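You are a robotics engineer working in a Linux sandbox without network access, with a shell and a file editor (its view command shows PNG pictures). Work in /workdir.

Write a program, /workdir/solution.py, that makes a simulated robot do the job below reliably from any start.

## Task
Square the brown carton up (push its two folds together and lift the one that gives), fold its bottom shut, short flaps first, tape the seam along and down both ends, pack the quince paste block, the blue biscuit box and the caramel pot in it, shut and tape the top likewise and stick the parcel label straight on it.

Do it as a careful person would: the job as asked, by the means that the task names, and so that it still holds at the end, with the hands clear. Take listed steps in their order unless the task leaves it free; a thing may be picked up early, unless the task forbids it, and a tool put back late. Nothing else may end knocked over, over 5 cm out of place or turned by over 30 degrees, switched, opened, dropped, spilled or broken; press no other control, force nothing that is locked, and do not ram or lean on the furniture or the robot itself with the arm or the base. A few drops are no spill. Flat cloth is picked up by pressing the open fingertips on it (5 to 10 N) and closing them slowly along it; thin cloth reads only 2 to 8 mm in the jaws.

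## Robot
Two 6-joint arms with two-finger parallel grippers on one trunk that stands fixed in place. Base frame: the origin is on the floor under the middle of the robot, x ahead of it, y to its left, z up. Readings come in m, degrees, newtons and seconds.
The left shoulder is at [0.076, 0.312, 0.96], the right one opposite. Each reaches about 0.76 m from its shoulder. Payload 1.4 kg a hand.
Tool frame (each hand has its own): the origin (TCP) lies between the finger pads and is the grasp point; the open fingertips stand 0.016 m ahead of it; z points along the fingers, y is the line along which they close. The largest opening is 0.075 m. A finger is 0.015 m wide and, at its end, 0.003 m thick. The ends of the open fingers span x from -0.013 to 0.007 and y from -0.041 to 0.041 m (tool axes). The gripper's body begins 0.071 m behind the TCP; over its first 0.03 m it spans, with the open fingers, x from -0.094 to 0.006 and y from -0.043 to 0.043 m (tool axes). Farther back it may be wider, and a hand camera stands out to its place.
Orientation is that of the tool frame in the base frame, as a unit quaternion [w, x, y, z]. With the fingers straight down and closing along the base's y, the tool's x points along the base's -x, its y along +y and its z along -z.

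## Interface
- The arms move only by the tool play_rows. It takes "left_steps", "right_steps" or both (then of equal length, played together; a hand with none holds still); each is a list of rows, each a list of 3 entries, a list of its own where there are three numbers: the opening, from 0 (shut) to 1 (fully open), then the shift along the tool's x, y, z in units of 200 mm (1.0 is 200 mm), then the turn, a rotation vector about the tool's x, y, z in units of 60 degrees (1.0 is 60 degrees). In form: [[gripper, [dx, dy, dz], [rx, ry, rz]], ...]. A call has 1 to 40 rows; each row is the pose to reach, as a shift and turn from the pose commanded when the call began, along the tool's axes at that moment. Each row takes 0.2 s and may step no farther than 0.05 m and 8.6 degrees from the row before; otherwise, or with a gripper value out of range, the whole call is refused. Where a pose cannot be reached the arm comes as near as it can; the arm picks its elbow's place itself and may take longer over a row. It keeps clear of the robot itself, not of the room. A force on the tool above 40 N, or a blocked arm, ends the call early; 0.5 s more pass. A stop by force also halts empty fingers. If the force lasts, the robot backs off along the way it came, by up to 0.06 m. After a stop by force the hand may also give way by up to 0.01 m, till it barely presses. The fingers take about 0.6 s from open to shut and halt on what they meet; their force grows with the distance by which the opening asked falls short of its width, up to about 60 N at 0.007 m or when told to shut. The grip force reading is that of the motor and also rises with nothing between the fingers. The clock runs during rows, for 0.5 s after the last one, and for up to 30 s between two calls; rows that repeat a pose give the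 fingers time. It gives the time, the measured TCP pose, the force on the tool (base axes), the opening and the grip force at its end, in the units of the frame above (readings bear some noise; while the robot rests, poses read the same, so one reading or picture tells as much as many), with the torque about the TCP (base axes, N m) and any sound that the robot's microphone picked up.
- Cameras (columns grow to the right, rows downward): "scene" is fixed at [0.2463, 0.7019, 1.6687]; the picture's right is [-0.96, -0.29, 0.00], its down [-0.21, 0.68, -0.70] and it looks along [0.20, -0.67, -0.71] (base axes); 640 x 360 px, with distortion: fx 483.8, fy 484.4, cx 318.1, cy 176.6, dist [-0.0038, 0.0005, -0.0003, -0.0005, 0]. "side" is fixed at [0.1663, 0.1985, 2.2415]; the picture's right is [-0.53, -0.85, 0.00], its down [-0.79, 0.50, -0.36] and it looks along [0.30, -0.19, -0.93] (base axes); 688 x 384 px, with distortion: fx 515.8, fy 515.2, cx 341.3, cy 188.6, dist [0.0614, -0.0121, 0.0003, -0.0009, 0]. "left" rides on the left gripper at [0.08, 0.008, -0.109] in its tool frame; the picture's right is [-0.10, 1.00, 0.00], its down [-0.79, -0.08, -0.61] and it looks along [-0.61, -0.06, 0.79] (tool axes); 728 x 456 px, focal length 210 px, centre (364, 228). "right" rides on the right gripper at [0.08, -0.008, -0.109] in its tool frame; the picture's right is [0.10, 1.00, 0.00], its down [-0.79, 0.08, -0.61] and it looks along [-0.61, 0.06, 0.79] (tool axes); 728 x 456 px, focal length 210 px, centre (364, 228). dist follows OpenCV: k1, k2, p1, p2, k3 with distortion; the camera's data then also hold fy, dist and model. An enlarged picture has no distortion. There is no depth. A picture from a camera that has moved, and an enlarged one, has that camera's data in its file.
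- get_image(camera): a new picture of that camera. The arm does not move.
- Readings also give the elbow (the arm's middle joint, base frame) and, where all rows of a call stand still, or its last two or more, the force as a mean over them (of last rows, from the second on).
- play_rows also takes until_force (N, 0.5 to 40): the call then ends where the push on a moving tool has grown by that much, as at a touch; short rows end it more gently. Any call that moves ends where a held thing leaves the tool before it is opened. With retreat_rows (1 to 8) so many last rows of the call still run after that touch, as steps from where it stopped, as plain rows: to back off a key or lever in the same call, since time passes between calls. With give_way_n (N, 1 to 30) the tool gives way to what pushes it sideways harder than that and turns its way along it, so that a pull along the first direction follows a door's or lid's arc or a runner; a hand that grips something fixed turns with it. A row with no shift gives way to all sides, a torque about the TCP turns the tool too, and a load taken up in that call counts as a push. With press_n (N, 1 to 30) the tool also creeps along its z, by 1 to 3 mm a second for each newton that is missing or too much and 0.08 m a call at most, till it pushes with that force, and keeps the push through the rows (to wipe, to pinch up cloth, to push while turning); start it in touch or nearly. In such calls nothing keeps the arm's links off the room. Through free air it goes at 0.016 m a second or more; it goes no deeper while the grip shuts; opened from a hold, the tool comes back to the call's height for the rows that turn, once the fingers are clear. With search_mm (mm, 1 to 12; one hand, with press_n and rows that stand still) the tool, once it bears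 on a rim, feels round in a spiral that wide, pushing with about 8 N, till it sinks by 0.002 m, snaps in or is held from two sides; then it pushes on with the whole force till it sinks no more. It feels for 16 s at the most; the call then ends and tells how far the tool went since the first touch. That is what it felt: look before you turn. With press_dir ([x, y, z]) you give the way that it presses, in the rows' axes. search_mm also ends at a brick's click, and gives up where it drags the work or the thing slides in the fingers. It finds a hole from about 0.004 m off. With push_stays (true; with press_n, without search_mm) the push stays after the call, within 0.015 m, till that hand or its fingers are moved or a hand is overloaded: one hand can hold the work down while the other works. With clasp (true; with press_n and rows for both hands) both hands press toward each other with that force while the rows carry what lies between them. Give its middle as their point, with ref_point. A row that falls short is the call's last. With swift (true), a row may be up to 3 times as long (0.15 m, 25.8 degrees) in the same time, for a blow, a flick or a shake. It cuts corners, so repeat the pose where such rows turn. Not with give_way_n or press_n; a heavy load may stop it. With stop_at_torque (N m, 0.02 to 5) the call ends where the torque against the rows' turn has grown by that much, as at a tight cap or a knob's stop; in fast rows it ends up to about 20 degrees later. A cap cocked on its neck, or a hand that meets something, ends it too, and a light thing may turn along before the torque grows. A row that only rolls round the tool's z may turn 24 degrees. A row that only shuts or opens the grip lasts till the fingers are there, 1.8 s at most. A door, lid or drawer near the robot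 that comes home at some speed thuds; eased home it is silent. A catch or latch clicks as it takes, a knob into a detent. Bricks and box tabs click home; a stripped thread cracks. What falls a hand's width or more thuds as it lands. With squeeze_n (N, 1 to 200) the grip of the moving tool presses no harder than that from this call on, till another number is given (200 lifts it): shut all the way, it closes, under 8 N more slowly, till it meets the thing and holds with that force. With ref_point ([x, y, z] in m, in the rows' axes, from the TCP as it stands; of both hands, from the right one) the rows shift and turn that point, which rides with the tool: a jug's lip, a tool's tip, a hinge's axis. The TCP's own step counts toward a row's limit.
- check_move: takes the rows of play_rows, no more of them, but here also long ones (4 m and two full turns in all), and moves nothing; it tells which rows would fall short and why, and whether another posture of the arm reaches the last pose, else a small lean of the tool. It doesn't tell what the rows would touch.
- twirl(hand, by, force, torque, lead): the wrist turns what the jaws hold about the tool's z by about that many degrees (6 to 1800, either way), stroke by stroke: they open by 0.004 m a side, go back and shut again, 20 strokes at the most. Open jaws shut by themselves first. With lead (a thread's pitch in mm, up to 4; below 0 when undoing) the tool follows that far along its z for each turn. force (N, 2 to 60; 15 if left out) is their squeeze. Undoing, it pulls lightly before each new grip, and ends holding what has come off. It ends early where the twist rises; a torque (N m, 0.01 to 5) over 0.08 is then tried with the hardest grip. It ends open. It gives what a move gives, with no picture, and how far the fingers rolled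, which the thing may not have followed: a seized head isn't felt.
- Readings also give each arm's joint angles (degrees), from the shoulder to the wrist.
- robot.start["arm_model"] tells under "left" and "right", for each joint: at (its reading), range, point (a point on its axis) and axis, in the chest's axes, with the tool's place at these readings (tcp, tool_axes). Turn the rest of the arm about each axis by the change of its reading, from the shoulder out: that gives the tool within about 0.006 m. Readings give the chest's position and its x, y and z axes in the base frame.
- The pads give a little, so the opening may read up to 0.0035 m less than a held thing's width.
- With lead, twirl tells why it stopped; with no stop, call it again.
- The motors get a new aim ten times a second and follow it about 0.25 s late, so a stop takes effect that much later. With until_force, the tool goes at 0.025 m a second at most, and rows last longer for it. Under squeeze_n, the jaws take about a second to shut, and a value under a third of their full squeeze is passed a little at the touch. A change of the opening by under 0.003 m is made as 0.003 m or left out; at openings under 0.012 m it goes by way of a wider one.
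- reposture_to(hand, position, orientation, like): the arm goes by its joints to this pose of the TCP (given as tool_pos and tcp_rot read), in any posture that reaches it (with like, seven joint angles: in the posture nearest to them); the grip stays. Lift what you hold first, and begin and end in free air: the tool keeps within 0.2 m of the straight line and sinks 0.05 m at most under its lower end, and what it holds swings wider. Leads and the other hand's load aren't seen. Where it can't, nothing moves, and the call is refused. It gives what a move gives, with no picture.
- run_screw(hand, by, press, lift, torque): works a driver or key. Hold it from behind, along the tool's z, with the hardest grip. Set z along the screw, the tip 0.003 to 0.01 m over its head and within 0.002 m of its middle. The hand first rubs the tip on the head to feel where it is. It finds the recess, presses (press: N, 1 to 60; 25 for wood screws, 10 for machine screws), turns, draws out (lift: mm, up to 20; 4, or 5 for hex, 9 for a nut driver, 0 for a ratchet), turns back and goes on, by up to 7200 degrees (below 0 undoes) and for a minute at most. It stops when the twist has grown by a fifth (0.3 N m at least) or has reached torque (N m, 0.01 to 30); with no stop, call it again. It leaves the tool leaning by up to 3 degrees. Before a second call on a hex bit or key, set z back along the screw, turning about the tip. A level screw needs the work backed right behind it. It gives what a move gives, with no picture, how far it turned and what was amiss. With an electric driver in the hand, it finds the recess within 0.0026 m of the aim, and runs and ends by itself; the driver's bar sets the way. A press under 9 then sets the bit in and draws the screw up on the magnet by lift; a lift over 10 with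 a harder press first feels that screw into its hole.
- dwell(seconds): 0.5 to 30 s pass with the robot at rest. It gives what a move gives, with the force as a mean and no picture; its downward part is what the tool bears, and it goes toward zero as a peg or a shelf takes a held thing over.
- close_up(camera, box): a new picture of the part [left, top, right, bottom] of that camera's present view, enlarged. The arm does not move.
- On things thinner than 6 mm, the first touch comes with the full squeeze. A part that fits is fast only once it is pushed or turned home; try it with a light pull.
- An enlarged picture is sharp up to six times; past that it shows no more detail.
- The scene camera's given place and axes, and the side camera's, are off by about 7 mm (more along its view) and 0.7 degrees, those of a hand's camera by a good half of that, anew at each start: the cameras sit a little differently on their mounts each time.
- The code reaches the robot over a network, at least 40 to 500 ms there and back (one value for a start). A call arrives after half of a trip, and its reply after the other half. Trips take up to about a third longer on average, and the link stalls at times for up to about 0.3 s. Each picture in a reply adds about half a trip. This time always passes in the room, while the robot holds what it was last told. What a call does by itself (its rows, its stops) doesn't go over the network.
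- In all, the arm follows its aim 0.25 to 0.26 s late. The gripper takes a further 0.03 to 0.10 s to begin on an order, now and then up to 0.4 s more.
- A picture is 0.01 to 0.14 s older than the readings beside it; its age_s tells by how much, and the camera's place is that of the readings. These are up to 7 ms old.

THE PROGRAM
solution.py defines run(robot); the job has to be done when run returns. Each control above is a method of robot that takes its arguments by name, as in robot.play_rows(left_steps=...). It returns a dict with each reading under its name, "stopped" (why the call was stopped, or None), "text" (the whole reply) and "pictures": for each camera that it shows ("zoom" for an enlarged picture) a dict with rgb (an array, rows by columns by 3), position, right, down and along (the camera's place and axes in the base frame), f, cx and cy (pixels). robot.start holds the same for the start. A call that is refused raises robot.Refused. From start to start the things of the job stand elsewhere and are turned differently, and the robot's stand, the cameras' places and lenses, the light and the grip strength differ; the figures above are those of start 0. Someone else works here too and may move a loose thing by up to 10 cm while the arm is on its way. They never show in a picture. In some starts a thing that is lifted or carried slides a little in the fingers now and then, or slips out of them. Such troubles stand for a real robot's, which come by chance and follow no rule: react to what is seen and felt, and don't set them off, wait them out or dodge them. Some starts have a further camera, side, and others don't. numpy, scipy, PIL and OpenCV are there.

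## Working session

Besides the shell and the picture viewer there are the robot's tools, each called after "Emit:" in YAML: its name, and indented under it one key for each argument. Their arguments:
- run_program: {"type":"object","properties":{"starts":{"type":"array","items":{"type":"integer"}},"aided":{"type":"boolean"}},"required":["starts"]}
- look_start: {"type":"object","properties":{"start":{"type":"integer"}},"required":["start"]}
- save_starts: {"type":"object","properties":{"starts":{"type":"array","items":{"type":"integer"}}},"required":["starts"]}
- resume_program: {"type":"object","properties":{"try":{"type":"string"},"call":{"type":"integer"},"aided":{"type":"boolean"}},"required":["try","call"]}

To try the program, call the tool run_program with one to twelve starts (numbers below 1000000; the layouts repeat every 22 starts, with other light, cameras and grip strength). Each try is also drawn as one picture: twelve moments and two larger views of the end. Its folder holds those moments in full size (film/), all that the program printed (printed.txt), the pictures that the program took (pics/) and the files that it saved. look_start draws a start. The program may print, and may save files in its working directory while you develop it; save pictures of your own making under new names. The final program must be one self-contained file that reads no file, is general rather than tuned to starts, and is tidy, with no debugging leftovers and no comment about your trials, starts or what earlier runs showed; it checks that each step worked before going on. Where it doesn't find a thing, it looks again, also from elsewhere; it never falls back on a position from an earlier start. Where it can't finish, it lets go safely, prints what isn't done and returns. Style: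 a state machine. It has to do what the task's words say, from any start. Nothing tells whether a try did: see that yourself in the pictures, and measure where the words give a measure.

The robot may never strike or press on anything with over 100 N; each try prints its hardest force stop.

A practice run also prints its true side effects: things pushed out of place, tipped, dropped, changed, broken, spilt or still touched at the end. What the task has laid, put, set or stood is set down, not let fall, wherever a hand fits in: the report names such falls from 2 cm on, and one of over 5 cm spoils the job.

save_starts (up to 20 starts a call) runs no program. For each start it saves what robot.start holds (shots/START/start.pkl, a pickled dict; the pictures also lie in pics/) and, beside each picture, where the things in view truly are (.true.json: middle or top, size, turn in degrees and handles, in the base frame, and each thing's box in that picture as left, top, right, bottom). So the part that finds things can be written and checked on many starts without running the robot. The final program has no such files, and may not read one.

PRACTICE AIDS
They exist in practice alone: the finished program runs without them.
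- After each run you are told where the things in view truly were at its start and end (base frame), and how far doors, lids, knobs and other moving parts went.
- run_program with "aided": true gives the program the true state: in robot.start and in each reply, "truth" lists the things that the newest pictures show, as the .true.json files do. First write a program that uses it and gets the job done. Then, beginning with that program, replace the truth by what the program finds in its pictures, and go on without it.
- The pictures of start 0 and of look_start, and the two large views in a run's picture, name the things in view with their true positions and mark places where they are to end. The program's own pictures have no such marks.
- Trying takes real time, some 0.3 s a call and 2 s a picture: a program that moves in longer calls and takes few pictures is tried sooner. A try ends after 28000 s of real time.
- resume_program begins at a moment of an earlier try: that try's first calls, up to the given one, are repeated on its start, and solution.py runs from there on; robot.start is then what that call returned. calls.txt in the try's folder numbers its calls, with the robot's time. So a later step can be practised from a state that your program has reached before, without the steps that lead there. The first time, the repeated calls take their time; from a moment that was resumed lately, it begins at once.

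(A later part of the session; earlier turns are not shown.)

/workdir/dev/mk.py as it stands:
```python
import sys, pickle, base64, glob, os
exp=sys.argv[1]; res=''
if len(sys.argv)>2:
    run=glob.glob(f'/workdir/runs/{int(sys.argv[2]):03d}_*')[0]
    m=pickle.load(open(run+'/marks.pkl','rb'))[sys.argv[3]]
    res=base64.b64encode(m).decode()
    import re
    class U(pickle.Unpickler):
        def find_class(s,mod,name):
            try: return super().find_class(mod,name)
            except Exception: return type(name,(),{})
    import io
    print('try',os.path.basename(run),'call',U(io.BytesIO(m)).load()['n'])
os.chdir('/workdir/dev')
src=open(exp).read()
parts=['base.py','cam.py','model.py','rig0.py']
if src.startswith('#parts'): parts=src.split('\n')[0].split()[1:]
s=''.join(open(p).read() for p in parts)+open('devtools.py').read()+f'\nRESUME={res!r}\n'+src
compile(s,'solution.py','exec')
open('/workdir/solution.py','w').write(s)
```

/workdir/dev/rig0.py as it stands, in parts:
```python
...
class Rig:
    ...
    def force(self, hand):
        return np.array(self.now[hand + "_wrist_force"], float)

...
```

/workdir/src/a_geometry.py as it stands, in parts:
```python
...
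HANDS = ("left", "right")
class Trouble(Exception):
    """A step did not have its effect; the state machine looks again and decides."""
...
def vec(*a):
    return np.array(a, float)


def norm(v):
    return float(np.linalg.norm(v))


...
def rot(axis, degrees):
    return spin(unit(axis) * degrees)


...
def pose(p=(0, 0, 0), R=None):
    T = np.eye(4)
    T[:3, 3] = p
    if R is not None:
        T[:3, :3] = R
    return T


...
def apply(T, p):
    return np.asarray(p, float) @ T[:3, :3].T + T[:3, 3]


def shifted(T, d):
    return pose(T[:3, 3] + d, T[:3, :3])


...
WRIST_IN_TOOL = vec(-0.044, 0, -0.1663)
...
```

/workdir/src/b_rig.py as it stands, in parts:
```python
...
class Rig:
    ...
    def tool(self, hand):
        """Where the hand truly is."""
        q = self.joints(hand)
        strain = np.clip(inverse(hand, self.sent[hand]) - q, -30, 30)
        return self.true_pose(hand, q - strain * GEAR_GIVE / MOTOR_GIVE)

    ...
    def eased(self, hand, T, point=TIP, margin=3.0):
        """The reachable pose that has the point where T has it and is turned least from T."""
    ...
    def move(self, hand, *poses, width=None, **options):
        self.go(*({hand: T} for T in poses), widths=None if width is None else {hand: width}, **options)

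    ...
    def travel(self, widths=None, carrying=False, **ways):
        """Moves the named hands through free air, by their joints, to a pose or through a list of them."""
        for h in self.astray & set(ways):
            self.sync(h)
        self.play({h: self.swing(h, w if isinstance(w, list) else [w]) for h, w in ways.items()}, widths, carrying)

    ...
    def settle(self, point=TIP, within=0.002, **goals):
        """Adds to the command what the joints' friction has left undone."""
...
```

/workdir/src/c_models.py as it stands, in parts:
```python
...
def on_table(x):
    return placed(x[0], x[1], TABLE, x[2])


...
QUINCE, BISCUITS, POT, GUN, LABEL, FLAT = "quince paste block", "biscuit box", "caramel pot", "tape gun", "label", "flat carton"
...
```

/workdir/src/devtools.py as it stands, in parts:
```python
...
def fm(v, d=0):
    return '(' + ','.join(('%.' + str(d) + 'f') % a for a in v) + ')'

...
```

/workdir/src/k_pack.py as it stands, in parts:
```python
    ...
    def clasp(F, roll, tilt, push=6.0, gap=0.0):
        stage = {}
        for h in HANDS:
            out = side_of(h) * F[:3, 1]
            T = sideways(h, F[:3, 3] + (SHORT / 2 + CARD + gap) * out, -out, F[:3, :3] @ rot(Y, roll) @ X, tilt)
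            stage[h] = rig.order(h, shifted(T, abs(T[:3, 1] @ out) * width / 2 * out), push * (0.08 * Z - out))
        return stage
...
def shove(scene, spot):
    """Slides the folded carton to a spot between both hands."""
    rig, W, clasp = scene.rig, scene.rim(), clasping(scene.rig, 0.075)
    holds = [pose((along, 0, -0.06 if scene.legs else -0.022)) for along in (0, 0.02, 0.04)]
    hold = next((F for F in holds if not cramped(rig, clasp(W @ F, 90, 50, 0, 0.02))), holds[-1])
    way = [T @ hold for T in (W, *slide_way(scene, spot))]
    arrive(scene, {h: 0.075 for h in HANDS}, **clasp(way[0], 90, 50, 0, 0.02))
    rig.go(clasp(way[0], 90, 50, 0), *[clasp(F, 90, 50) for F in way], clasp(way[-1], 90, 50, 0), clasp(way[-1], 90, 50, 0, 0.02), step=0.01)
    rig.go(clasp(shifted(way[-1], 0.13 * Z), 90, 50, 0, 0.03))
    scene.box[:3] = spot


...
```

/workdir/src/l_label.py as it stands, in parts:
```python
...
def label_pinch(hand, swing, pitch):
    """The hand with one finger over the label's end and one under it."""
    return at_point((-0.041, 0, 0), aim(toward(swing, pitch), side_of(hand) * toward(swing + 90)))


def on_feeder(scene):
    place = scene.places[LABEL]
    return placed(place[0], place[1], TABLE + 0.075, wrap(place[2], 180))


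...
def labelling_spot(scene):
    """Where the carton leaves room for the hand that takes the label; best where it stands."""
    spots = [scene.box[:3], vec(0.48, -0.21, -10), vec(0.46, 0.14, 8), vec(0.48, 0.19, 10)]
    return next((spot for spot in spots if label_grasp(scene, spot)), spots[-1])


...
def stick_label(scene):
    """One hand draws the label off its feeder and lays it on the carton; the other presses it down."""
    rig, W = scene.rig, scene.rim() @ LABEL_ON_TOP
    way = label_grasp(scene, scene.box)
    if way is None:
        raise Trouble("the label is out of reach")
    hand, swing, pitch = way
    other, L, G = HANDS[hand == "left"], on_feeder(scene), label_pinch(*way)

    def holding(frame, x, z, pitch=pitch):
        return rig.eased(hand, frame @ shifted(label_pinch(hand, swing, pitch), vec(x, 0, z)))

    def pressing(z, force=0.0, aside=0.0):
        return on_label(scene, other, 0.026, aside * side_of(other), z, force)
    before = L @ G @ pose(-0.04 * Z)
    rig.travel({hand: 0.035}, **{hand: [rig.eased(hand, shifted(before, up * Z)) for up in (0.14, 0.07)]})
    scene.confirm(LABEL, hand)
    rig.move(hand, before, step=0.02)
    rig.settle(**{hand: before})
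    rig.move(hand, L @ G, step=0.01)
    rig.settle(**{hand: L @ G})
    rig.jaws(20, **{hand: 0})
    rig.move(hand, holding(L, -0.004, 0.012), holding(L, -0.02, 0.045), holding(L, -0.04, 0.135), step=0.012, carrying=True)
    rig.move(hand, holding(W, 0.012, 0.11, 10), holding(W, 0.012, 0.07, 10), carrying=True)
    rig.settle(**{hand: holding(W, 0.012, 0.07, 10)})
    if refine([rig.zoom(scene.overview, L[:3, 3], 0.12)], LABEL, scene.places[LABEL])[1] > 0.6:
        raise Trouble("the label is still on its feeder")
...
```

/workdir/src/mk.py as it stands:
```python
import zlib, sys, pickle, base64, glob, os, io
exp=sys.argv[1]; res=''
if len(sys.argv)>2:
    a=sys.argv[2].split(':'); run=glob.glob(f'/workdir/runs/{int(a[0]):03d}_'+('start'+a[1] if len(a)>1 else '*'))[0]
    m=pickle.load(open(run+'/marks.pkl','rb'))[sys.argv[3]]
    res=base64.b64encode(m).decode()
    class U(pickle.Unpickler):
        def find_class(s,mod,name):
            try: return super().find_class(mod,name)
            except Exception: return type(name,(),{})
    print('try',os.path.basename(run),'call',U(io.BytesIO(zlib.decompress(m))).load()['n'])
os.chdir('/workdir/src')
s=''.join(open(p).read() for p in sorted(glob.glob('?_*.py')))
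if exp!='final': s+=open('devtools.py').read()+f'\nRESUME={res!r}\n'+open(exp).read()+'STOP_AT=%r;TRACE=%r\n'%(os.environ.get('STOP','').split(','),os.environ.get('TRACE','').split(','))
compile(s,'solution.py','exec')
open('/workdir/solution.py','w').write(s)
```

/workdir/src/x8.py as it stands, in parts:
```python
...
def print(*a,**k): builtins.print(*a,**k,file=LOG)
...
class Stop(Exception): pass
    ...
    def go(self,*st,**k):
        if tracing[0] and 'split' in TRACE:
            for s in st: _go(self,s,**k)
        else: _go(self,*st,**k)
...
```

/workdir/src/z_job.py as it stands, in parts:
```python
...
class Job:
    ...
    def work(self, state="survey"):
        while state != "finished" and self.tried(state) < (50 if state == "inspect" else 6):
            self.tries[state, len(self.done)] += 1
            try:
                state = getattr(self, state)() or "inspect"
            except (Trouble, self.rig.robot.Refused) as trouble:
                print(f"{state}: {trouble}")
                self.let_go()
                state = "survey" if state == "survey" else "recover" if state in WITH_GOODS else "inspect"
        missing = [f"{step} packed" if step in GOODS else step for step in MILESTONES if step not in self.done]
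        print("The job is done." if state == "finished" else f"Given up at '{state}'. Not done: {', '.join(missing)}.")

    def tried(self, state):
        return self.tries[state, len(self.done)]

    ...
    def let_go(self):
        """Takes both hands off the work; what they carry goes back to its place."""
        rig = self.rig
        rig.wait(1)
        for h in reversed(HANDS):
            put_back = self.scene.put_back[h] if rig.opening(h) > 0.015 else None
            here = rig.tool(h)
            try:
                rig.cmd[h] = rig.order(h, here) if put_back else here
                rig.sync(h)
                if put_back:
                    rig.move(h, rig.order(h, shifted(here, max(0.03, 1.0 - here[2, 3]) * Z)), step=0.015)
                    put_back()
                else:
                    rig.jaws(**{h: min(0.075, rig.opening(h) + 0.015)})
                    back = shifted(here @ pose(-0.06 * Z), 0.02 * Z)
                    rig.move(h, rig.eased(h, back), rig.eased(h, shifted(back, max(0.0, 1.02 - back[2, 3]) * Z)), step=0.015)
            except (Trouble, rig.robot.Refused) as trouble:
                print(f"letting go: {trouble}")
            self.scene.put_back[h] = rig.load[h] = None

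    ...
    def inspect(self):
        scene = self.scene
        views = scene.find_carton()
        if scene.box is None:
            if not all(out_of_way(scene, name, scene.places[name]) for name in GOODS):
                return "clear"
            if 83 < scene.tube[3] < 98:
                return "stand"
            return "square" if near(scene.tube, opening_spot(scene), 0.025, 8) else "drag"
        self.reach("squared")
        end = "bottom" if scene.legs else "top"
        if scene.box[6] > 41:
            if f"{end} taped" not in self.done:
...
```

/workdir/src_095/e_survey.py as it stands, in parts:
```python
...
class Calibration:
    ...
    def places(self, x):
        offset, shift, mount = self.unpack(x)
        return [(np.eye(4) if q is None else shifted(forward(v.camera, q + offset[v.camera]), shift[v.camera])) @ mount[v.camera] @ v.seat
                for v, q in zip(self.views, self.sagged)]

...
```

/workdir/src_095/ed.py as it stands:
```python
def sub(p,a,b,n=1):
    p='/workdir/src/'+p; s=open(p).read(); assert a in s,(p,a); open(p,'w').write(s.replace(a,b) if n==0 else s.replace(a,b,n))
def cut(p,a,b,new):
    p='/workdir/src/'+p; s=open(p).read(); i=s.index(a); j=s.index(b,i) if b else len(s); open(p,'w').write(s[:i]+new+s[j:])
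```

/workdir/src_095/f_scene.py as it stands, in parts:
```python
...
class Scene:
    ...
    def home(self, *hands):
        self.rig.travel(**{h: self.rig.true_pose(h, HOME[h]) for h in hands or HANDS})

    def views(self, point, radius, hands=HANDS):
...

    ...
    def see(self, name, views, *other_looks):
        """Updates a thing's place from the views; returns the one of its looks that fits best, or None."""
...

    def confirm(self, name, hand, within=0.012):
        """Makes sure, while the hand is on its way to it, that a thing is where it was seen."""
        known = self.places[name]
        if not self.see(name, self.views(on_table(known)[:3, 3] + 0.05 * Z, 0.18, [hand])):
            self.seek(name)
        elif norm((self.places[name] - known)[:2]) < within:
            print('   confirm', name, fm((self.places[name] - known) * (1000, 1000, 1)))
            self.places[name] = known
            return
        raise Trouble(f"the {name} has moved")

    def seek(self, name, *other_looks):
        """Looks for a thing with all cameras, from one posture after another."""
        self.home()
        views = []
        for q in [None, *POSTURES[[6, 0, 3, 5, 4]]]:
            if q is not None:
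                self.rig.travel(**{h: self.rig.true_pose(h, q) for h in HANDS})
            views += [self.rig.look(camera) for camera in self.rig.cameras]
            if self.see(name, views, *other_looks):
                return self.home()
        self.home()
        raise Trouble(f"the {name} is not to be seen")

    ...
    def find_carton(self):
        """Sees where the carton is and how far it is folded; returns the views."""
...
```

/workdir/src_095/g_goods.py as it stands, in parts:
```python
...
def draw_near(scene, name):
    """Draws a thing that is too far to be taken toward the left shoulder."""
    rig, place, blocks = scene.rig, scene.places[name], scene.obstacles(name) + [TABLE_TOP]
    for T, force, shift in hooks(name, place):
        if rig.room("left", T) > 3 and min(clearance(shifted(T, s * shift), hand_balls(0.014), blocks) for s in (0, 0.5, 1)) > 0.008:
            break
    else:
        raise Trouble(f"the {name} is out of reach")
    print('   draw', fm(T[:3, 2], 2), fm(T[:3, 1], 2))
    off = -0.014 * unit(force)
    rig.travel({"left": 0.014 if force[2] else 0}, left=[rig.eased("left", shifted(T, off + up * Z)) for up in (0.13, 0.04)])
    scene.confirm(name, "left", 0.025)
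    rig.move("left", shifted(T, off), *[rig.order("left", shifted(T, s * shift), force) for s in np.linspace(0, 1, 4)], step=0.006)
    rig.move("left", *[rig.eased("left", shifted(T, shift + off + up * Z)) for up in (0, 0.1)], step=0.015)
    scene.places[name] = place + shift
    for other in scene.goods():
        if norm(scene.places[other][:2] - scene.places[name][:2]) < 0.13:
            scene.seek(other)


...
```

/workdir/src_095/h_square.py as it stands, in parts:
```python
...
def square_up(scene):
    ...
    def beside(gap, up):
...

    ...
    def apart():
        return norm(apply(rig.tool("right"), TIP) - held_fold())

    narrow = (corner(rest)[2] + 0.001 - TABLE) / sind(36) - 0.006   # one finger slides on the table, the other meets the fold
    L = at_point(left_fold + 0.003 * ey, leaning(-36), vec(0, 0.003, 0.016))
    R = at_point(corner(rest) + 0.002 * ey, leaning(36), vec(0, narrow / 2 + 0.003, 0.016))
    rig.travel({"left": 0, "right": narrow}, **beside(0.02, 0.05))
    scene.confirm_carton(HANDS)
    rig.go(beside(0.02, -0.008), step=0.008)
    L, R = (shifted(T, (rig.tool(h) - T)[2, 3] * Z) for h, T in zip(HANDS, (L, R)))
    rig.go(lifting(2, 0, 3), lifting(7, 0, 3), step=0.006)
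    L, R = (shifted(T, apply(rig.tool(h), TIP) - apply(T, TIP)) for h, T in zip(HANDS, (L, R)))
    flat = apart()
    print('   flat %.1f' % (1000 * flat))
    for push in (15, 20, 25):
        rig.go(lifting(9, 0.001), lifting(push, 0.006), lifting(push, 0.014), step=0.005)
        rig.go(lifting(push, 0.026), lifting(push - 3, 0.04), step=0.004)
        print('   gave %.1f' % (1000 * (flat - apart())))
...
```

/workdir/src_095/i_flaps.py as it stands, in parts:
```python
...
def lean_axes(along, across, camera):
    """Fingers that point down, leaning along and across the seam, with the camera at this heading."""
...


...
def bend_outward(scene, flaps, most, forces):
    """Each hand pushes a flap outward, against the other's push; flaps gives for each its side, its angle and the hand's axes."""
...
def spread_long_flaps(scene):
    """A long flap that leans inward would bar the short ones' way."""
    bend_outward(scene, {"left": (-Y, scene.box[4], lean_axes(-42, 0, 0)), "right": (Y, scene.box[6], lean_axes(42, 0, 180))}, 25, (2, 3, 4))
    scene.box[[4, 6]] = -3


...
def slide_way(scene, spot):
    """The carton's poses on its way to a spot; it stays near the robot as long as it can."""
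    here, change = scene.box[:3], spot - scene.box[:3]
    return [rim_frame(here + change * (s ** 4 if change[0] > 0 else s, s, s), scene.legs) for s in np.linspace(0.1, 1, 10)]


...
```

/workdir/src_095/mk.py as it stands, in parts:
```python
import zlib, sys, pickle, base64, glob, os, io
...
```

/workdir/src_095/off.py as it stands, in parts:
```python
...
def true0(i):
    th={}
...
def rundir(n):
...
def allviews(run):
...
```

```bash
cd /workdir/src; cat > /tmp/e.py <<'E'
from ed import *
cut('f_scene.py','    def confirm(self, name','    def seek','''    def approach(self, name, hand, width, way, within=0.012):
        """Brings the hand near a thing and makes sure that this is still where it was seen, from afar if the hand hides it."""
        known = self.places[name]
        self.rig.travel({hand: width}, **{hand: way})
        hidden = not self.see(name, self.views(on_table(known)[:3, 3] + 0.05 * Z, 0.18, [hand]))
        if hidden:
            self.rig.travel(**{hand: way[0]})
            self.seek(name)
        print('   approach', name, hidden, fm((self.places[name] - known) * (1000, 1000, 1)))
        if norm((self.places[name] - known)[:2]) > within:
            raise Trouble(f"the {name} has moved")
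        self.places[name] = known
        if hidden:
            self.rig.travel(**{hand: way})

''')
sub('g_goods.py','''    rig.travel({"left": 0.014 if force[2] else 0}, left=[rig.eased("left", shifted(T, off + up * Z)) for up in (0.13, 0.04)])
    scene.confirm(name, "left", 0.025)
''','''    scene.approach(name, "left", 0.014 if force[2] else 0, [rig.eased("left", shifted(T, off + up * Z)) for up in (0.13, 0.04)], 0.025)
''')
sub('l_label.py','''    rig.travel({hand: 0.035}, **{hand: [rig.eased(hand, shifted(before, up * Z)) for up in (0.14, 0.07)]})
    scene.confirm(LABEL, hand)
''','''    scene.approach(LABEL, hand, 0.035, [rig.eased(hand, shifted(before, up * Z)) for up in (0.14, 0.07)])
''')
sub('z_job.py','self.tried(state) < (50 if state == "inspect" else 6)','self.tried(state) < 6')
sub('z_job.py','''        views = scene.find_carton()
''','''        views = scene.find_carton()
        self.tries["inspect", len(self.done)] = 0
''')
sub('z_job.py','"""Takes both hands off the work; what','"""Takes the hands off the work, the upper one first; what')
sub('z_job.py','for h in reversed(HANDS):','for h in sorted(HANDS, key=lambda h: -apply(rig.tool(h), WRIST_IN_TOOL)[2]):')
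sub('z_job.py','''                    rig.move(h, rig.eased(h, back), rig.eased(h, shifted(back, max(0.0, 1.02 - back[2, 3]) * Z)), step=0.015)
''','''                    rig.move(h, *[rig.eased(h, shifted(back, s * max(0.0, 1.02 - back[2, 3]) * Z)) for s in (0, 0.3, 0.6, 1)], step=0.015)
                self.scene.home(h)
''')
sub('h_square.py','''    rig.go(beside(0.02, -0.008), step=0.008)
''','''    rig.go(*[beside(0.02, up) for up in np.linspace(0.01, -0.008, 7)], step=0.012)
''')
sub('i_flaps.py','''    bend_outward(scene, {"left": (-Y, scene.box[4], lean_axes(-42, 0, 0)), "right": (Y, scene.box[6], lean_axes(42, 0, 180))}, 25, (2, 3, 4))''',
'''    lean = np.interp(scene.box[4] + scene.box[6], (6, 16), (42, 50))
    bend_outward(scene, {"left": (-Y, scene.box[4], lean_axes(-lean, 0, 0)), "right": (Y, scene.box[6], lean_axes(lean, 0, 180))}, 25, (2, 3, 4))''')
sub('i_flaps.py','(s ** 4 if change[0] > 0 else s, s, s)','(s ** (4 if change[0] > 0 else 0.25), s, s)')
E
PYTHONPATH=. python3 /tmp/e.py; python3 /tmp/h.py | grep way; cd ../runs; sed -n '/MARK label512/,$p' 097_start40/log.txt | cut -c1-220; sed -n '/MARK label494/,$p' 097_start56/log.txt | cut -c1-220 | head -40; grep -h "true label\|confirm label" 09[57]_*/log.txt | uniq
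```

```text
2 (656,-115,20) (512,-227,-16) (53,10,8) -16 ('right', 0, 10) (460,140,8) way-4 hand24 skew7 sup156
4 (702,-114,11) (507,-191,-12) (20,20,20) 7 ('right', 0, 10) (460,140,8) way41 hand69 skew4 sup109
12 (653,-145,2) (442,-66,6) (12,38,37) 61 ('right', 0, 10) (460,140,8) way37 hand76 skew2 sup156
15 (702,-78,-0) (492,-179,-10) (44,36,36) 25 ('right', 0, 10) (460,140,8) way54 hand73 skew2 sup117
18 (660,-81,18) (493,-204,-14) (60,23,23) 0 ('right', 0, 10) (460,140,8) way10 hand47 skew4 sup166
MARK label512 t1060
   confirm label (1,-1,0)
   [531 play_rows] right hand out of reach, approached as far as the arm can: row 16 (row 16: the arm would meet the other arm; short by 0.009 m and 0.0 degrees)

   at trouble L p(524,-181,870) e(35,-39,89) 16.1d F(-2,1,10) o29.9 | R p(392,-153,922) e(-0,-0,0) 0.0d F(1,0,-1) o12.2
 T: sq89.4 bb=90 bt=90 fb=90 ft=90 lb=90 lt=90 rt=90 p(501,-208,792) x(-0.00,0.00,1.00) y(-0.97,0.23,-0.00)
label: the right hand can't get there
   [536 play_rows] right hand out of reach, approached as far as the arm can: row 1 (row 1: the arm would meet the other arm; short by 0.01 m and 0.0 degrees)
letting go: the right hand can't get there
   label (2.0,-11.8,-9.8) 0.91
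   box (501,-208,-13,89,90,90,90,90) e (-6,5,-0,0,-6,-10,-7,-10)  a0.96
   true label (2,13,2) yaw-10 tilt 0 (2,2)
MARK smooth544 t1122
   confirm (-0,-1,-1) 0.61
   label (2.0,-11.8,-9.8) 0.91
   box (501,-208,-13,89,90,90,90,90) e (-6,4,-0,0,-7,-9,-6,-9)  a0.96
   true label (2,13,2) yaw-10 tilt 0 (2,2)
The job is done.
MARK label494 t961

   at trouble L p(338,272,1060) e(1,-1,-1) 0.7d F(0,-0,1) o0.0 | R p(568,-146,923) e(-2,2,2) 0.6d F(2,0,2) o34.8
 T: sq89.6 bt=90 fb=90 ft=90 lb=90 lt=90 rt=90 p(502,-249,792) x(-0.00,-0.00,1.00) y(-0.95,0.32,-0.00)
label: the label has moved
   label (17.3,-5.6,2.1) 0.00
   box (502,-250,-19,90,90,90,90,90) e (2,-1,-0,0,0,-10,-2,-9)  a0.96
   true label (120,147,-28) yaw35 tilt 0 (-28,-27)
MARK label509 t983
   confirm label (0,0,0)

   at trouble L p(336,273,1064) e(-1,1,2) 0.3d F(1,0,1) o15.0 | R p(585,-166,909) e(-0,0,-0) 0.0d F(-0,-0,-2) o0.0
 T: sq89.6 bb=90 bt=90 fb=90 ft=90 lt=90 rt=90 p(498,-254,792) x(-0.00,0.00,1.00) y(-0.93,0.36,-0.00)
label: stopped in row 10 (right hand): the held thing left the tool; the commanded pose is now the measured one
   label (11.0,-10.8,-1.9) 0.00
   box (498,-255,-21,90,90,90,90,90) e (2,-1,-0,0,-0,-10,-1,-9)  a0.95
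   true label (83,139,-25) yaw40 tilt 1 (-28,-22)
MARK label530 t1016

   at trouble L p(338,271,1063) e(1,-2,2) 0.5d F(0,2,0) o30.0 | R p(579,-158,916) e(2,-0,3) 0.4d F(0,0,2) o35.0
 T: sq89.6 bt=90 fb=90 ft=90 lb=90 lt=90 rt=90 p(498,-254,792) x(-0.00,-0.00,1.00) y(-0.93,0.36,0.00)
label: the label has moved
   label (9.7,-16.6,-3.5) 0.00
   box (498,-255,-21,90,90,90,90,90) e (2,-1,-0,0,-0,-9,-1,-9)  a0.96
   true label (83,139,-25) yaw40 tilt 1 (-28,-22)
MARK label545 t1038
   confirm label (-4,-1,1)

   at trouble L p(337,272,1063) e(0,-0,1) 0.3d F(-0,-0,-0) o45.0 | R p(565,-168,858) e(-0,0,0) 0.0d F(0,-0,-0) o0.0
 T: sq89.6 bb=90 bt=90 fb=90 ft=90 lb=90 lt=90 rt=90 p(498,-255,792) x(-0.00,0.00,1.00) y(-0.93,0.36,-0.00)
label: stopped in row 6 (right hand): the held thing left the tool; the commanded pose is now the measured one
   label (12.1,-6.3,0.8) 0.00
   box (498,-255,-21,90,90,90,90,90) e (2,-1,-0,0,0,-9,-1,-10)  a0.96
   true label (80,140,-27) yaw38 tilt 2 (-28,-25)
MARK label566 t1071
   confirm label (-7,-0,-1)

   at trouble L p(337,271,1062) e(0,-2,1) 0.1d F(0,-0,0) o60.0 | R p(566,-171,862) e(0,-0,0) 0.0d F(-0,0,-0) o0.4
 T: sq89.6 bb=90 bt=90 fb=90 ft=90 lb=90 lt=90 rt=90 p(498,-255,792) x(-0.00,0.00,1.00) y(-0.93,0.36,-0.00)
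label: stopped in row 6 (right hand): the held thing left the tool; the commanded pose is now the measured one
   true label (84,383,-28) yaw-21 tilt 0 (-29,-27)
   confirm label (-0,-0,-0)
   true label (1,26,2) yaw-0 tilt 0 (2,3)
   true label (1,26,2) yaw-0 tilt 0 (2,2)
   true label (124,153,-28) yaw35 tilt 0 (-29,-27)
   confirm label (0,0,0)
   true label (-2,21,2) yaw-3 tilt 0 (1,3)
   true label (-2,21,2) yaw-3 tilt 0 (2,2)
   true label (217,246,-28) yaw4 tilt 0 (-29,-27)
   confirm label (1,-0,-0)
   true label (4,30,2) yaw1 tilt 0 (2,3)
   true label (145,258,-28) yaw5 tilt 0 (-29,-27)
   confirm label (1,-0,0)
   true label (0,24,3) yaw-0 tilt 0 (1,4)
   true label (0,24,3) yaw-0 tilt 0 (2,4)
   true label (115,388,-28) yaw-0 tilt 0 (-29,-27)
   confirm label (-2,1,0)
   true label (0,27,2) yaw-0 tilt 0 (1,3)
   true label (0,27,2) yaw-0 tilt 0 (2,3)
   true label (225,227,-28) yaw-12 tilt 0 (-29,-27)
   confirm label (1,0,0)
   true label (-1,29,2) yaw1 tilt 0 (2,2)
   true label (232,126,-28) yaw23 tilt 0 (-29,-27)
   confirm label (1,-1,-0)
   true label (2,20,2) yaw-2 tilt 0 (2,2)
   true label (120,247,-28) yaw7 tilt 0 (-29,-27)
   confirm label (1,0,0)
   true label (2,20,3) yaw-0 tilt 0 (1,4)
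   true label (2,20,3) yaw-0 tilt 0 (2,4)
   true label (131,157,-28) yaw31 tilt 0 (-29,-27)
   confirm label (1,-1,0)
   true label (2,13,2) yaw-10 tilt 0 (2,2)
   true label (101,248,-28) yaw-15 tilt 0 (-29,-27)
   confirm label (0,-0,0)
   true label (-2,27,2) yaw1 tilt 0 (2,3)
   true label (121,149,-28) yaw42 tilt 0 (-28,-28)
   confirm label (6,-0,7)
   true label (5,19,2) yaw2 tilt 0 (2,2)
   true label (4,19,2) yaw2 tilt 0 (2,2)
   true label (196,249,-28) yaw6 tilt 0 (-29,-27)
   confirm label (2,0,0)
   true label (4,26,2) yaw0 tilt 0 (2,3)
   true label (4,25,2) yaw-0 tilt 0 (2,2)
   true label (120,147,-28) yaw35 tilt 0 (-28,-27)
   confirm label (0,0,0)
   true label (83,139,-25) yaw40 tilt 1 (-28,-22)
   confirm label (-4,-1,1)
   true label (80,140,-27) yaw38 tilt 2 (-28,-25)
   confirm label (-7,-0,-1)
   true label (-150,-136,186) yaw54 tilt 82 (124,249)
   true label (25,69,-1) yaw67 tilt 168 (-15,13)
```

```bash
cd /workdir/src; sed -i 's/vec(0.46, 0.14, 8)/vec(0.445, 0.14, 8)/' l_label.py; python3 /tmp/h.py | grep way; python3 mk.py x8.py; timeout 600 python3 fake.py 2 2>&1 | tail -3; TRACE=INSPECT python3 mk.py x8.py 97:46 label519
```

```text
2 (656,-115,20) (512,-227,-16) (53,10,8) -16 ('right', 0, 10) (445,140,8) way4 hand24 skew7 sup147
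4 (702,-114,11) (507,-191,-12) (20,20,20) 7 ('right', 0, 10) (445,140,8) way49 hand69 skew4 sup94
12 (653,-145,2) (442,-66,6) (12,38,37) 61 ('right', 0, 10) (445,140,8) way37 hand76 skew2 sup156
15 (702,-78,-0) (492,-179,-10) (44,36,36) 25 ('right', 0, 10) (445,140,8) way62 hand73 skew2 sup102
18 (660,-81,18) (493,-204,-14) (60,23,23) 0 ('right', 0, 10) (445,140,8) way19 hand47 skew4 sup151
   label (0.0,0.0,0.0) 0.89
The job is done.

try 097_start46 call 519
```

Emit:
resume_program:
  try: "097_start46"
  call: 519
  aided: true

```text
start 46: the program ran to its end; ended at 1051 s after 53 calls; force stops 0; side effects: none; picture: runs/098_start46/film.png
truly, at the start (base frame, m): brown carton middle [0.492, -0.266, 0.742], turned -84.0 degrees; quince paste block middle [0.4, -0.07, 0.758], turned 143.0 degrees; brown carton inside top [0.448, -0.271, 0.813], turned -84.0 degrees; blue biscuit box middle [0.526, 0.034, 0.761], turned -80.0 degrees; caramel pot middle [0.39, 0.123, 0.764], turned -27.0 degrees; parcel label middle [0.659, -0.113, 0.815], turned -70.0 degrees; brown carton left bottom flap middle [0.407, -0.24, 0.748], turned to 0.0 degrees (shut 90.0, open 0.0); brown carton front bottom flap middle [0.407, -0.275, 0.742], turned to 0.0 degrees (shut 90.0, open 0.0); brown carton left wall middle [0.488, -0.231, 0.748], turned to 2.0 degrees (shut 90.0, open 0.0); brown carton back bottom flap middle [0.422, -0.415, 0.751], turned to 0.0 degrees (shut 90.0, open 0.0); brown carton right bottom flap middle [0.43, -0.449, 0.744], turned to -0.0 degrees (shut 90.0, open 0.0); brown carton back wall middle [0.508, -0.405, 0.751], turned to 178.0 degrees (shut 90.0, open 0.0); brown carton left top flap middle [0.57, -0.222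, 0.748], turned to 0.0 degrees (shut 90.0, open 0.0); brown carton front top flap middle [0.578, -0.256, 0.742], turned to 0.0 degrees (shut 90.0, open 0.0); brown carton right wall middle [0.512, -0.44, 0.744], turned to 2.0 degrees (shut 90.0, open 0.0); brown carton back top flap middle [0.594, -0.395, 0.751], turned to 0.0 degrees (shut 90.0, open 0.0)
truly, at the end (base frame, m): brown carton middle [0.491, 0.213, 0.792], turned 7.0 degrees; quince paste block middle [0.516, 0.144, 0.806], turned 8.0 degrees; brown carton inside top [0.5, 0.142, 0.748], turned 7.0 degrees; blue biscuit box middle [0.526, 0.142, 0.767], turned -172.0 degrees; caramel pot middle [0.431, 0.13, 0.771], turned -49.0 degrees; parcel label middle [0.502, 0.164, 0.845], turned -78.0 degrees; brown carton left top flap middle [0.43, 0.133, 0.839], turned to 89.9 degrees (shut 90.0, open 0.0); brown carton front top flap middle [0.495, 0.177, 0.843], turned to 90.2 degrees (shut 90.0, open 0.0); brown carton left wall middle [0.394, 0.128, 0.792], turned to 89.5 degrees (shut 90.0, open 0.0); brown carton back top flap middle [0.505, 0.106, 0.843], turned to 90.2 degrees (shut 90.0, open 0.0); brown carton right top flap middle [0.571, 0.151, 0.839], turned to 89.9 degrees (shut 90.0, open 0.0); brown carton left bottom flap middle [0.43, 0.133, 0.745], turned to 89.7 degrees (shut 90.0, open 0.0); brown carton front bottom flap middle [0.495, 0.177, 0.742], turned to 90.0 degrees (shut 90.0, open 0.0); brown carton back wall middle [0.51, 0.071, 0.792], turned to 90.5 degrees (shut 90.0, open 0.0); brown carton back bottom flap middle [0.505, 0.106, 0.742], turned to 90.0 degrees (shut 90.0, open 0.0); brown carton right wall middle [0.606, 0.155, 0.792], turned to 89.5 degrees (shut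 90.0, open 0.0)
truly, parts that move: brown carton left bottom flap turns from 90 (shut) to 0 (open) degrees: 0 at the start, 0 to 117.6 on the way, 89.7 at the end; brown carton front bottom flap turns from 90 (shut) to 0 (open) degrees: 0 at the start, 0 to 90.4 on the way, 90 at the end; brown carton left wall turns from 90 (shut) to 0 (open) degrees: 2 at the start, 2 to 135 on the way, 89.5 at the end; brown carton back bottom flap turns from 90 (shut) to 0 (open) degrees: 0 at the start, -12.4 to 90.4 on the way, 90 at the end; brown carton right bottom flap turns from 90 (shut) to 0 (open) degrees: -0 at the start, -0 to 117.1 on the way, 89.7 at the end; brown carton back wall turns from 90 (shut) to 0 (open) degrees: 178 at the start, 45 to 178 on the way, 90.5 at the end; brown carton left top flap turns from 90 (shut) to 0 (open) degrees: 0 at the start, -74.4 to 117.3 on the way, 89.9 at the end; brown carton front top flap turns from 90 (shut) to 0 (open) degrees: 0 at the start, -18.2 to 90.4 on the way, 90.2 at the end
shove label smooth
['squared', 'bottom taped', 'flared', 'caramel pot', 'biscuit box', 'quince paste block', 'top taped', 'labelled']
```

```bash
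cd /workdir/src; cat ../runs/098_start46/log.txt | cut -c1-200; TRACE=INSPECT python3 mk.py x8.py 97:40 label512
```

```text
   label (12.2,-5.1,1.1) 0.00
   box (509,-225,-15,89,90,90,90,90) e (-3,-2,0,0,-3,-10,-3,0)  a0.97
   true label (121,149,-28) yaw42 tilt 0 (-28,-28)
MARK shove523 t944
   confirm (-0,-0,-0) 0.92
   label (0.0,0.0,0.0) 0.00
   box (501,142,7,90,90,90,90,90) e (-4,-2,-1,-1,-3,-9,-6,0)  a0.95
   true label (130,-274,-28) yaw20 tilt 0 (-28,-28)
MARK label538 t973
   approach label False (6,0,7)
   label (7.7,-2.9,6.0) 0.84
   box (500,142,7,90,90,90,90,90) e (-5,-3,-0,-1,-4,-7,-7,0)  a0.96
   true label (5,22,3) yaw5 tilt 0 (2,4)
MARK smooth562 t1022
   confirm (-1,1,1) 0.94
   label (7.3,-2.2,6.5) 0.84
   box (500,142,7,90,90,90,90,90) e (-4,-2,-1,-1,-8,-6,-8,0)  a0.96
   true label (5,22,2) yaw5 tilt 0 (2,2)
The job is done.
try 097_start40 call 512
```

View /workdir/runs/098_start46/film.png

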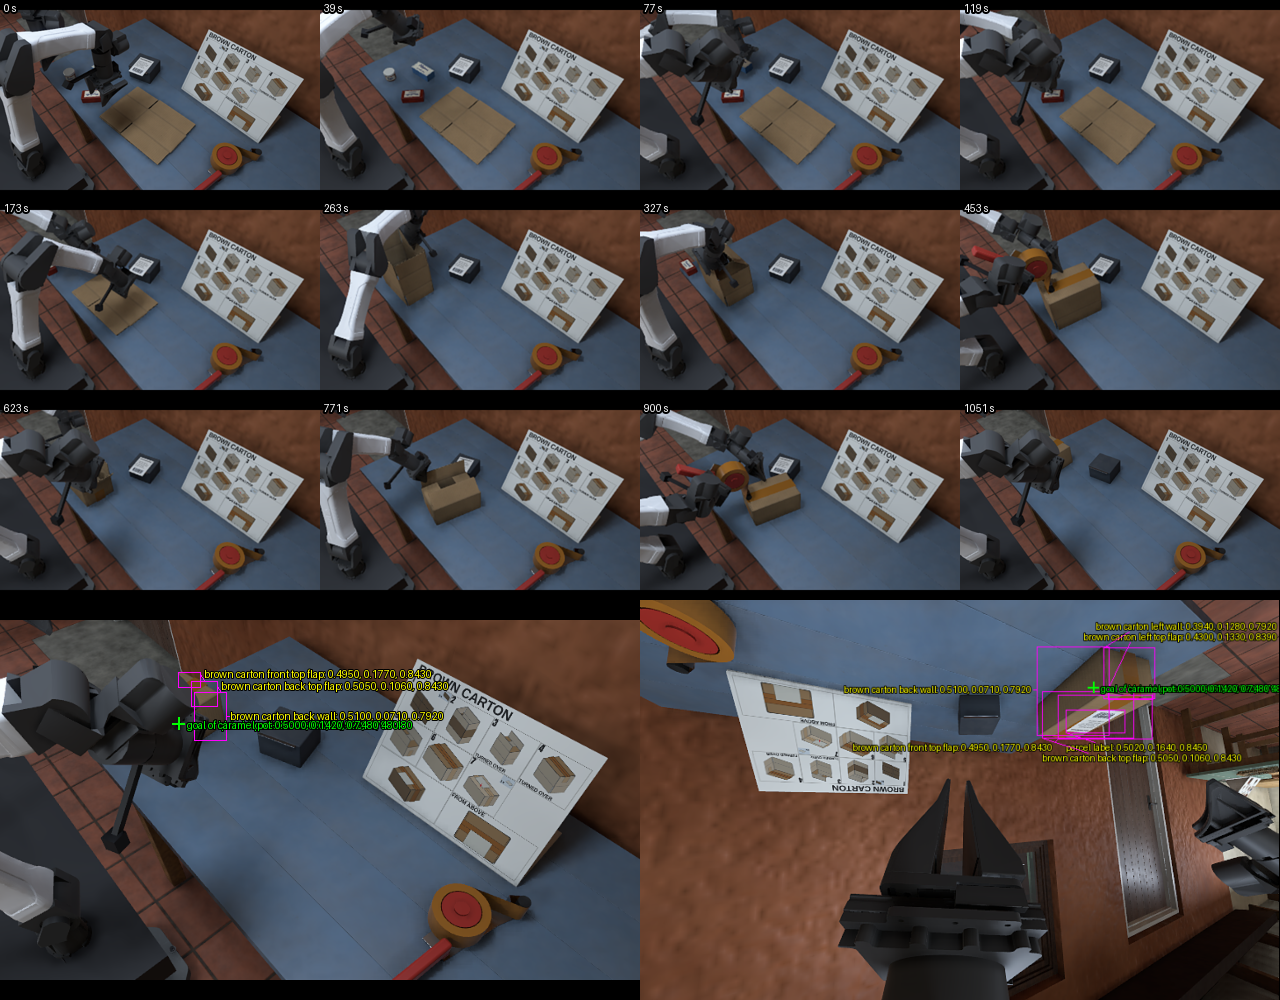

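```bash
cd /workdir/src; cat > /tmp/e.py <<'E'
from ed import *
sub('f_scene.py','''            raise Trouble(f"the {name} has moved")
        self.places[name] = known
''','''            raise Trouble(f"the {name} has moved")
''')
sub('l_label.py','''    other, L, G = HANDS[hand == "left"], on_feeder(scene), label_pinch(*way)
''','''    other, G = HANDS[hand == "left"], label_pinch(*way)
''')
sub('l_label.py','''    before = L @ G @ pose(-0.04 * Z)
    scene.approach(LABEL, hand, 0.035, [rig.eased(hand, shifted(before, up * Z)) for up in (0.14, 0.07)])
    rig.move(hand, before, step=0.02)
    rig.settle(**{hand: before})
''','''    before = G @ pose(-0.04 * Z)
    scene.approach(LABEL, hand, 0.035, [rig.eased(hand, shifted(on_feeder(scene) @ before, up * Z)) for up in (0.14, 0.07)])
    L = on_feeder(scene)
    rig.move(hand, L @ before, step=0.02)
    rig.settle(**{hand: L @ before})
''')
sub('k_pack.py','*[clasp(F, 90, 50) for F in way]','*[clasp(F, 90, 50, 6 if scene.legs else 11) for F in way]')
E
PYTHONPATH=. python3 /tmp/e.py; TRACE=INSPECT python3 mk.py x8.py 97:56 label494
```

```text
try 097_start56 call 494
```

Emit:
resume_program:
  try: "097_start56"
  call: 494
  aided: true

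```text
start 56: the program ran to its end; ended at 1283 s after 171 calls; force stops 0; side effects: none; picture: runs/099_start56/film.png
truly, at the start (base frame, m): brown carton middle [0.411, -0.28, 0.742], turned -92.0 degrees; quince paste block middle [0.375, -0.099, 0.758], turned 145.0 degrees; brown carton inside top [0.367, -0.279, 0.813], turned -92.0 degrees; blue biscuit box middle [0.512, -0.082, 0.761], turned -44.0 degrees; caramel pot middle [0.483, 0.109, 0.764], turned -102.0 degrees; parcel label middle [0.651, -0.144, 0.815], turned -88.0 degrees; brown carton back bottom flap middle [0.32, -0.417, 0.751], turned to 0.0 degrees (shut 90.0, open 0.0); brown carton front bottom flap middle [0.325, -0.277, 0.742], turned to 0.0 degrees (shut 90.0, open 0.0); brown carton left bottom flap middle [0.33, -0.242, 0.748], turned to 0.0 degrees (shut 90.0, open 0.0); brown carton back wall middle [0.406, -0.42, 0.751], turned to 178.0 degrees (shut 90.0, open 0.0); brown carton left wall middle [0.413, -0.245, 0.748], turned to 2.0 degrees (shut 90.0, open 0.0); brown carton back top flap middle [0.492, -0.423, 0.751], turned to 0.0 degrees (shut 90.0, open 0.0); brown carton front top flap middle [0.498, -0.283, 0.742], turned to 0.0 degrees (shut 90.0, open 0.0); brown carton left top flap middle [0.495, -0.248, 0.748], turned to 0.0 degrees (shut 90.0, open 0.0); red tape gun middle [0.491, -0.663, 0.769], turned -11.0 degrees
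truly, at the end (base frame, m): brown carton middle [0.392, 0.057, 0.792], turned -173.0 degrees; quince paste block middle [0.356, 0.125, 0.807], turned -175.0 degrees; blue biscuit box middle [0.356, 0.124, 0.768], turned 4.0 degrees; caramel pot middle [0.449, 0.145, 0.771], turned 26.0 degrees; parcel label middle [0.421, -0.191, 0.815], turned -80.0 degrees; brown carton back top flap middle [0.378, 0.164, 0.843], turned to 90.2 degrees (shut 90.0, open 0.0); brown carton right top flap middle [0.312, 0.12, 0.839], turned to 89.9 degrees (shut 90.0, open 0.0); brown carton back wall middle [0.374, 0.199, 0.792], turned to 90.4 degrees (shut 90.0, open 0.0); brown carton left top flap middle [0.453, 0.137, 0.839], turned to 89.9 degrees (shut 90.0, open 0.0); brown carton front top flap middle [0.388, 0.092, 0.843], turned to 90.2 degrees (shut 90.0, open 0.0); brown carton right wall middle [0.277, 0.115, 0.792], turned to 89.6 degrees (shut 90.0, open 0.0); brown carton left wall middle [0.489, 0.142, 0.792], turned to 89.6 degrees (shut 90.0, open 0.0); brown carton back bottom flap middle [0.378, 0.164, 0.742], turned to 90.0 degrees (shut 90.0, open 0.0); brown carton left bottom flap middle [0.453, 0.137, 0.745], turned to 89.7 degrees (shut 90.0, open 0.0); brown carton front bottom flap middle [0.388, 0.092, 0.742], turned to 90.0 degrees (shut 90.0, open 0.0); label feeder middle [0.436, -0.188, 0.777], turned -94.0 degrees
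truly, parts that move: brown carton back bottom flap turns from 90 (shut) to 0 (open) degrees: 0 at the start, -12.3 to 90.4 on the way, 90 at the end; brown carton front bottom flap turns from 90 (shut) to 0 (open) degrees: 0 at the start, 0 to 90.4 on the way, 90 at the end; brown carton left bottom flap turns from 90 (shut) to 0 (open) degrees: 0 at the start, 0 to 117.3 on the way, 89.7 at the end; brown carton back wall turns from 90 (shut) to 0 (open) degrees: 178 at the start, 45 to 178 on the way, 90.4 at the end; brown carton left wall turns from 90 (shut) to 0 (open) degrees: 2 at the start, 2 to 135 on the way, 89.6 at the end; brown carton back top flap turns from 90 (shut) to 0 (open) degrees: 0 at the start, -14.1 to 90.4 on the way, 90.2 at the end; brown carton front top flap turns from 90 (shut) to 0 (open) degrees: 0 at the start, -18.1 to 90.3 on the way, 90.2 at the end; brown carton left top flap turns from 90 (shut) to 0 (open) degrees: 0 at the start, -80.2 to 117.5 on the way, 89.9 at the end
shove shove label !545[the label has moved] label !568[stopped in row 14 (right hand): the held thing left the tool] label !585[the label has moved] label !610[stopped in row 14 (right hand): the held thing left the tool] label !627[the label has moved] label !651[stopped in row 12 (right hand): the held thing left the tool]
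['squared', 'bottom taped', 'flared', 'caramel pot', 'biscuit box', 'quince paste block', 'top taped']
```

```bash
cd /workdir/src; cat ../runs/099_start56/log.txt | cut -c1-200
```

```text
   label (6.9,-14.7,-3.4) 0.00
   box (502,-250,-19,90,90,90,90,90) e (2,-1,-0,-0,-0,-10,-2,-7)  a0.96
   true label (120,147,-28) yaw35 tilt 0 (-28,-27)
MARK shove498 t964
   confirm (-1,1,0) 0.93
   label (-35.0,-22.0,-17.0) 0.17
   box (539,-76,69,90,90,90,90,90) e (2,-1,0,0,-3,-12,-5,-10)  a0.98
   (wide search 4)
   true label (-24,-142,-28) yaw-53 tilt 0 (-28,-27)
MARK shove527 t1057
   confirm (-1,-0,-0) 0.89
   label (3.1,25.0,-3.2) 0.07
   box (383,128,7,90,90,90,90,90) e (3,-1,0,0,-7,-10,-10,-9)  a0.97
   true label (244,-310,-28) yaw9 tilt 0 (-28,-27)
MARK label542 t1087
   approach label False (12,-5,14)

   at trouble L p(336,272,1061) e(-1,-0,0) 0.6d F(0,-0,0) o74.5 | R p(557,-145,895) e(-1,3,0) 0.4d F(0,-0,1) o34.8
 T: sq89.6 bb=90 bt=90 fb=90 ft=90 lb=90 lt=90 rt=90 p(383,128,792) x(0.00,0.00,1.00) y(0.99,0.12,-0.00)
label: the label has moved
   label (0.0,0.0,0.0) 0.00
   box (383,128,7,90,90,90,90,90) e (3,-2,0,0,-6,-10,-10,-12)  a0.97
   true label (244,-310,-28) yaw9 tilt 0 (-28,-27)
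MARK label559 t1112
   approach label False (-0,0,0)

   at trouble L p(337,273,1060) e(0,1,-1) 0.2d F(1,-0,1) o74.5 | R p(566,-176,947) e(0,-0,0) 0.0d F(-2,-2,1) o0.0
 T: sq89.6 bb=90 bt=90 fb=90 ft=90 lb=90 lt=90 rt=90 p(383,128,792) x(0.00,0.00,1.00) y(0.99,0.12,-0.00)
label: stopped in row 14 (right hand): the held thing left the tool; the commanded pose is now the measured one
   label (20.7,19.3,-6.8) 0.03
   box (383,128,7,90,90,90,90,90) e (3,-2,0,0,-6,-10,-9,-11)  a0.97
   true label (174,-317,-28) yaw7 tilt 0 (-28,-27)
MARK label582 t1151
   approach label False (-63,-15,-2)

   at trouble L p(337,274,1064) e(0,1,3) 0.1d F(1,0,1) o74.5 | R p(572,-175,896) e(-0,0,1) 0.5d F(0,-1,2) o35.0
 T: sq89.6 bb=90 bt=90 fb=90 ft=90 lb=90 lt=90 rt=90 p(383,128,792) x(0.00,0.00,1.00) y(0.99,0.12,-0.00)
label: the label has moved
   label (12.8,11.0,-4.5) 0.06
   box (383,128,7,90,90,90,90,90) e (3,-2,0,0,-6,-9,-9,-12)  a0.97
   true label (174,-317,-28) yaw7 tilt 0 (-28,-27)
MARK label599 t1177
   approach label False (-5,-2,-0)

   at trouble L p(338,272,1063) e(2,-1,1) 0.0d F(0,0,1) o74.5 | R p(504,-190,959) e(0,-0,0) 0.0d F(0,1,0) o0.0
 T: sq89.6 bb=90 bt=90 fb=90 ft=90 lb=90 lt=90 rt=90 p(383,128,792) x(0.00,0.00,1.00) y(0.99,0.12,-0.00)
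label: stopped in row 14 (right hand): the held thing left the tool; the commanded pose is now the measured one
   label (16.7,21.8,-5.6) 0.02
   box (383,128,7,90,90,90,90,90) e (3,-2,0,0,-6,-10,-9,-11)  a0.97
   true label (75,-322,-28) yaw3 tilt 0 (-28,-27)
MARK label624 t1217
   approach label False (-95,-16,-4)

   at trouble L p(339,272,1061) e(2,-0,-1) 0.1d F(1,0,-0) o74.5 | R p(508,-190,906) e(2,-2,2) 0.7d F(-1,-0,2) o35.0
 T: sq89.6 bb=90 bt=90 fb=90 ft=90 lb=90 lt=90 rt=90 p(383,128,792) x(0.00,0.00,1.00) y(0.99,0.12,-0.00)
label: the label has moved
   label (9.7,34.5,-6.7) 0.04
   box (383,128,7,90,90,90,90,90) e (3,-2,0,-0,-6,-10,-9,-11)  a0.97
   true label (75,-322,-28) yaw3 tilt 0 (-28,-27)
MARK label641 t1243
   approach label False (-3,-1,0)

   at trouble L p(337,273,1062) e(1,1,0) 0.0d F(1,1,0) o74.5 | R p(408,-196,936) e(-0,-0,0) 0.0d F(2,1,-1) o0.0
 T: sq89.6 bb=90 bt=90 fb=90 ft=90 lb=90 lt=90 rt=90 p(383,128,792) x(0.00,0.00,1.00) y(0.99,0.12,-0.00)
label: stopped in row 12 (right hand): the held thing left the tool; the commanded pose is now the measured one
   label (25.7,18.6,-4.8) 0.03
   box (383,128,7,90,90,90,90,90) e (3,-2,0,0,-7,-11,-9,-11)  a0.97
   true label (-2,-322,-28) yaw3 tilt 0 (-28,-27)
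Given up at 'label'. Not done: labelled.
```

```bash
cd /workdir/src; cat > /tmp/a.py <<'E'
exec(open('/workdir/src/off.py').read())
for i in range(22):
    th=true0(i); l,f=th.get('parcel label'),th.get('label feeder')
    if l and f: print(i,fm(1000*vec(*l['centre'][:2])),l['yaw'],fm(1000*(rot(Z,-f['yaw']-90)@(vec(*f['centre'])-l['centre']))),f['yaw'],end=' | ')
print()
for r in ('97:56','99:56','97:46'):
    D,I=allviews(r); last={}
    print(r,[k for k in pickle.load(open(rundir(r)+'/marks.pkl','rb'))])
    for n,(d,tone,th,tools) in D.items():
        for k in ('parcel label','label feeder'):
            if k in th:
                s=fm(1000*vec(*th[k]['centre']))+str(th[k]['yaw'])
                if last.get(k)!=s: print('  ',n,k,s); last[k]=s
E
python3 /tmp/a.py
```

```text
1 (624,188) -119.0 (26,1,-38) -119.0 | 10 (642,44) -95.0 (26,0,-38) -95.0 | 
97:56 ['clear37', 'drag91', 'square101', 'stand121', 'first_flaps136', 'second_flap160', 'tape185', 'turn254', 'place271', 'flare286', 'pack299', 'pack322', 'pack343', 'spread364', 'first_flaps377', 'second_flap402', 'tape423', 'label494', 'label509', 'label530', 'label545', 'label566', 'label586']
   4 parcel label (651,-144,815)-88.0
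   4 label feeder (677,-143,777)-88.0
   421 parcel label (663,-149,815)-74.0
   519 parcel label (626,-155,818)-71.0
   519 label feeder (640,-149,777)-86.0
   555 parcel label (623,-154,816)-73.0
   555 label feeder (637,-148,777)-86.0
   575 parcel label (625,-157,838)-78.0
   575 label feeder (636,-148,777)-86.0
   584 parcel label (371,-313,1066)-167.0
   585 parcel label (354,-342,1043)146.0
   586 parcel label (309,-328,1029)123.0
   588 parcel label (547,-200,843)135.0
   589 parcel label (546,-200,842)136.0
99:56 ['shove498', 'shove527', 'label542', 'label559', 'label582', 'label599', 'label624', 'label641']
   496 parcel label (663,-149,815)-74.0
   500 label feeder (677,-143,777)-88.0
   524 label feeder (678,-143,777)-88.0
   569 parcel label (595,-165,815)-76.0
   569 label feeder (609,-161,777)-91.0
   611 parcel label (497,-182,815)-80.0
   611 label feeder (512,-178,777)-94.0
   652 parcel label (421,-191,815)-80.0
   652 label feeder (436,-188,777)-94.0
97:46 ['clear37', 'drag108', 'drag118', 'square127', 'stand147', 'first_flaps160', 'second_flap183', 'tape206', 'turn274', 'place293', 'flare309', 'pack321', 'pack343', 'pack366', 'spread389', 'first_flaps401', 'second_flap426', 'tape451', 'label519', 'smooth559']
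   4 parcel label (659,-113,815)-70.0
   10 label feeder (684,-104,777)-70.0
   449 parcel label (665,-113,815)-63.0
   530 parcel label (525,-209,895)-103.0
   539 parcel label (518,-208,852)-104.0
   548 parcel label (528,-211,863)-105.0
   557 parcel label (524,-210,845)-105.0
```

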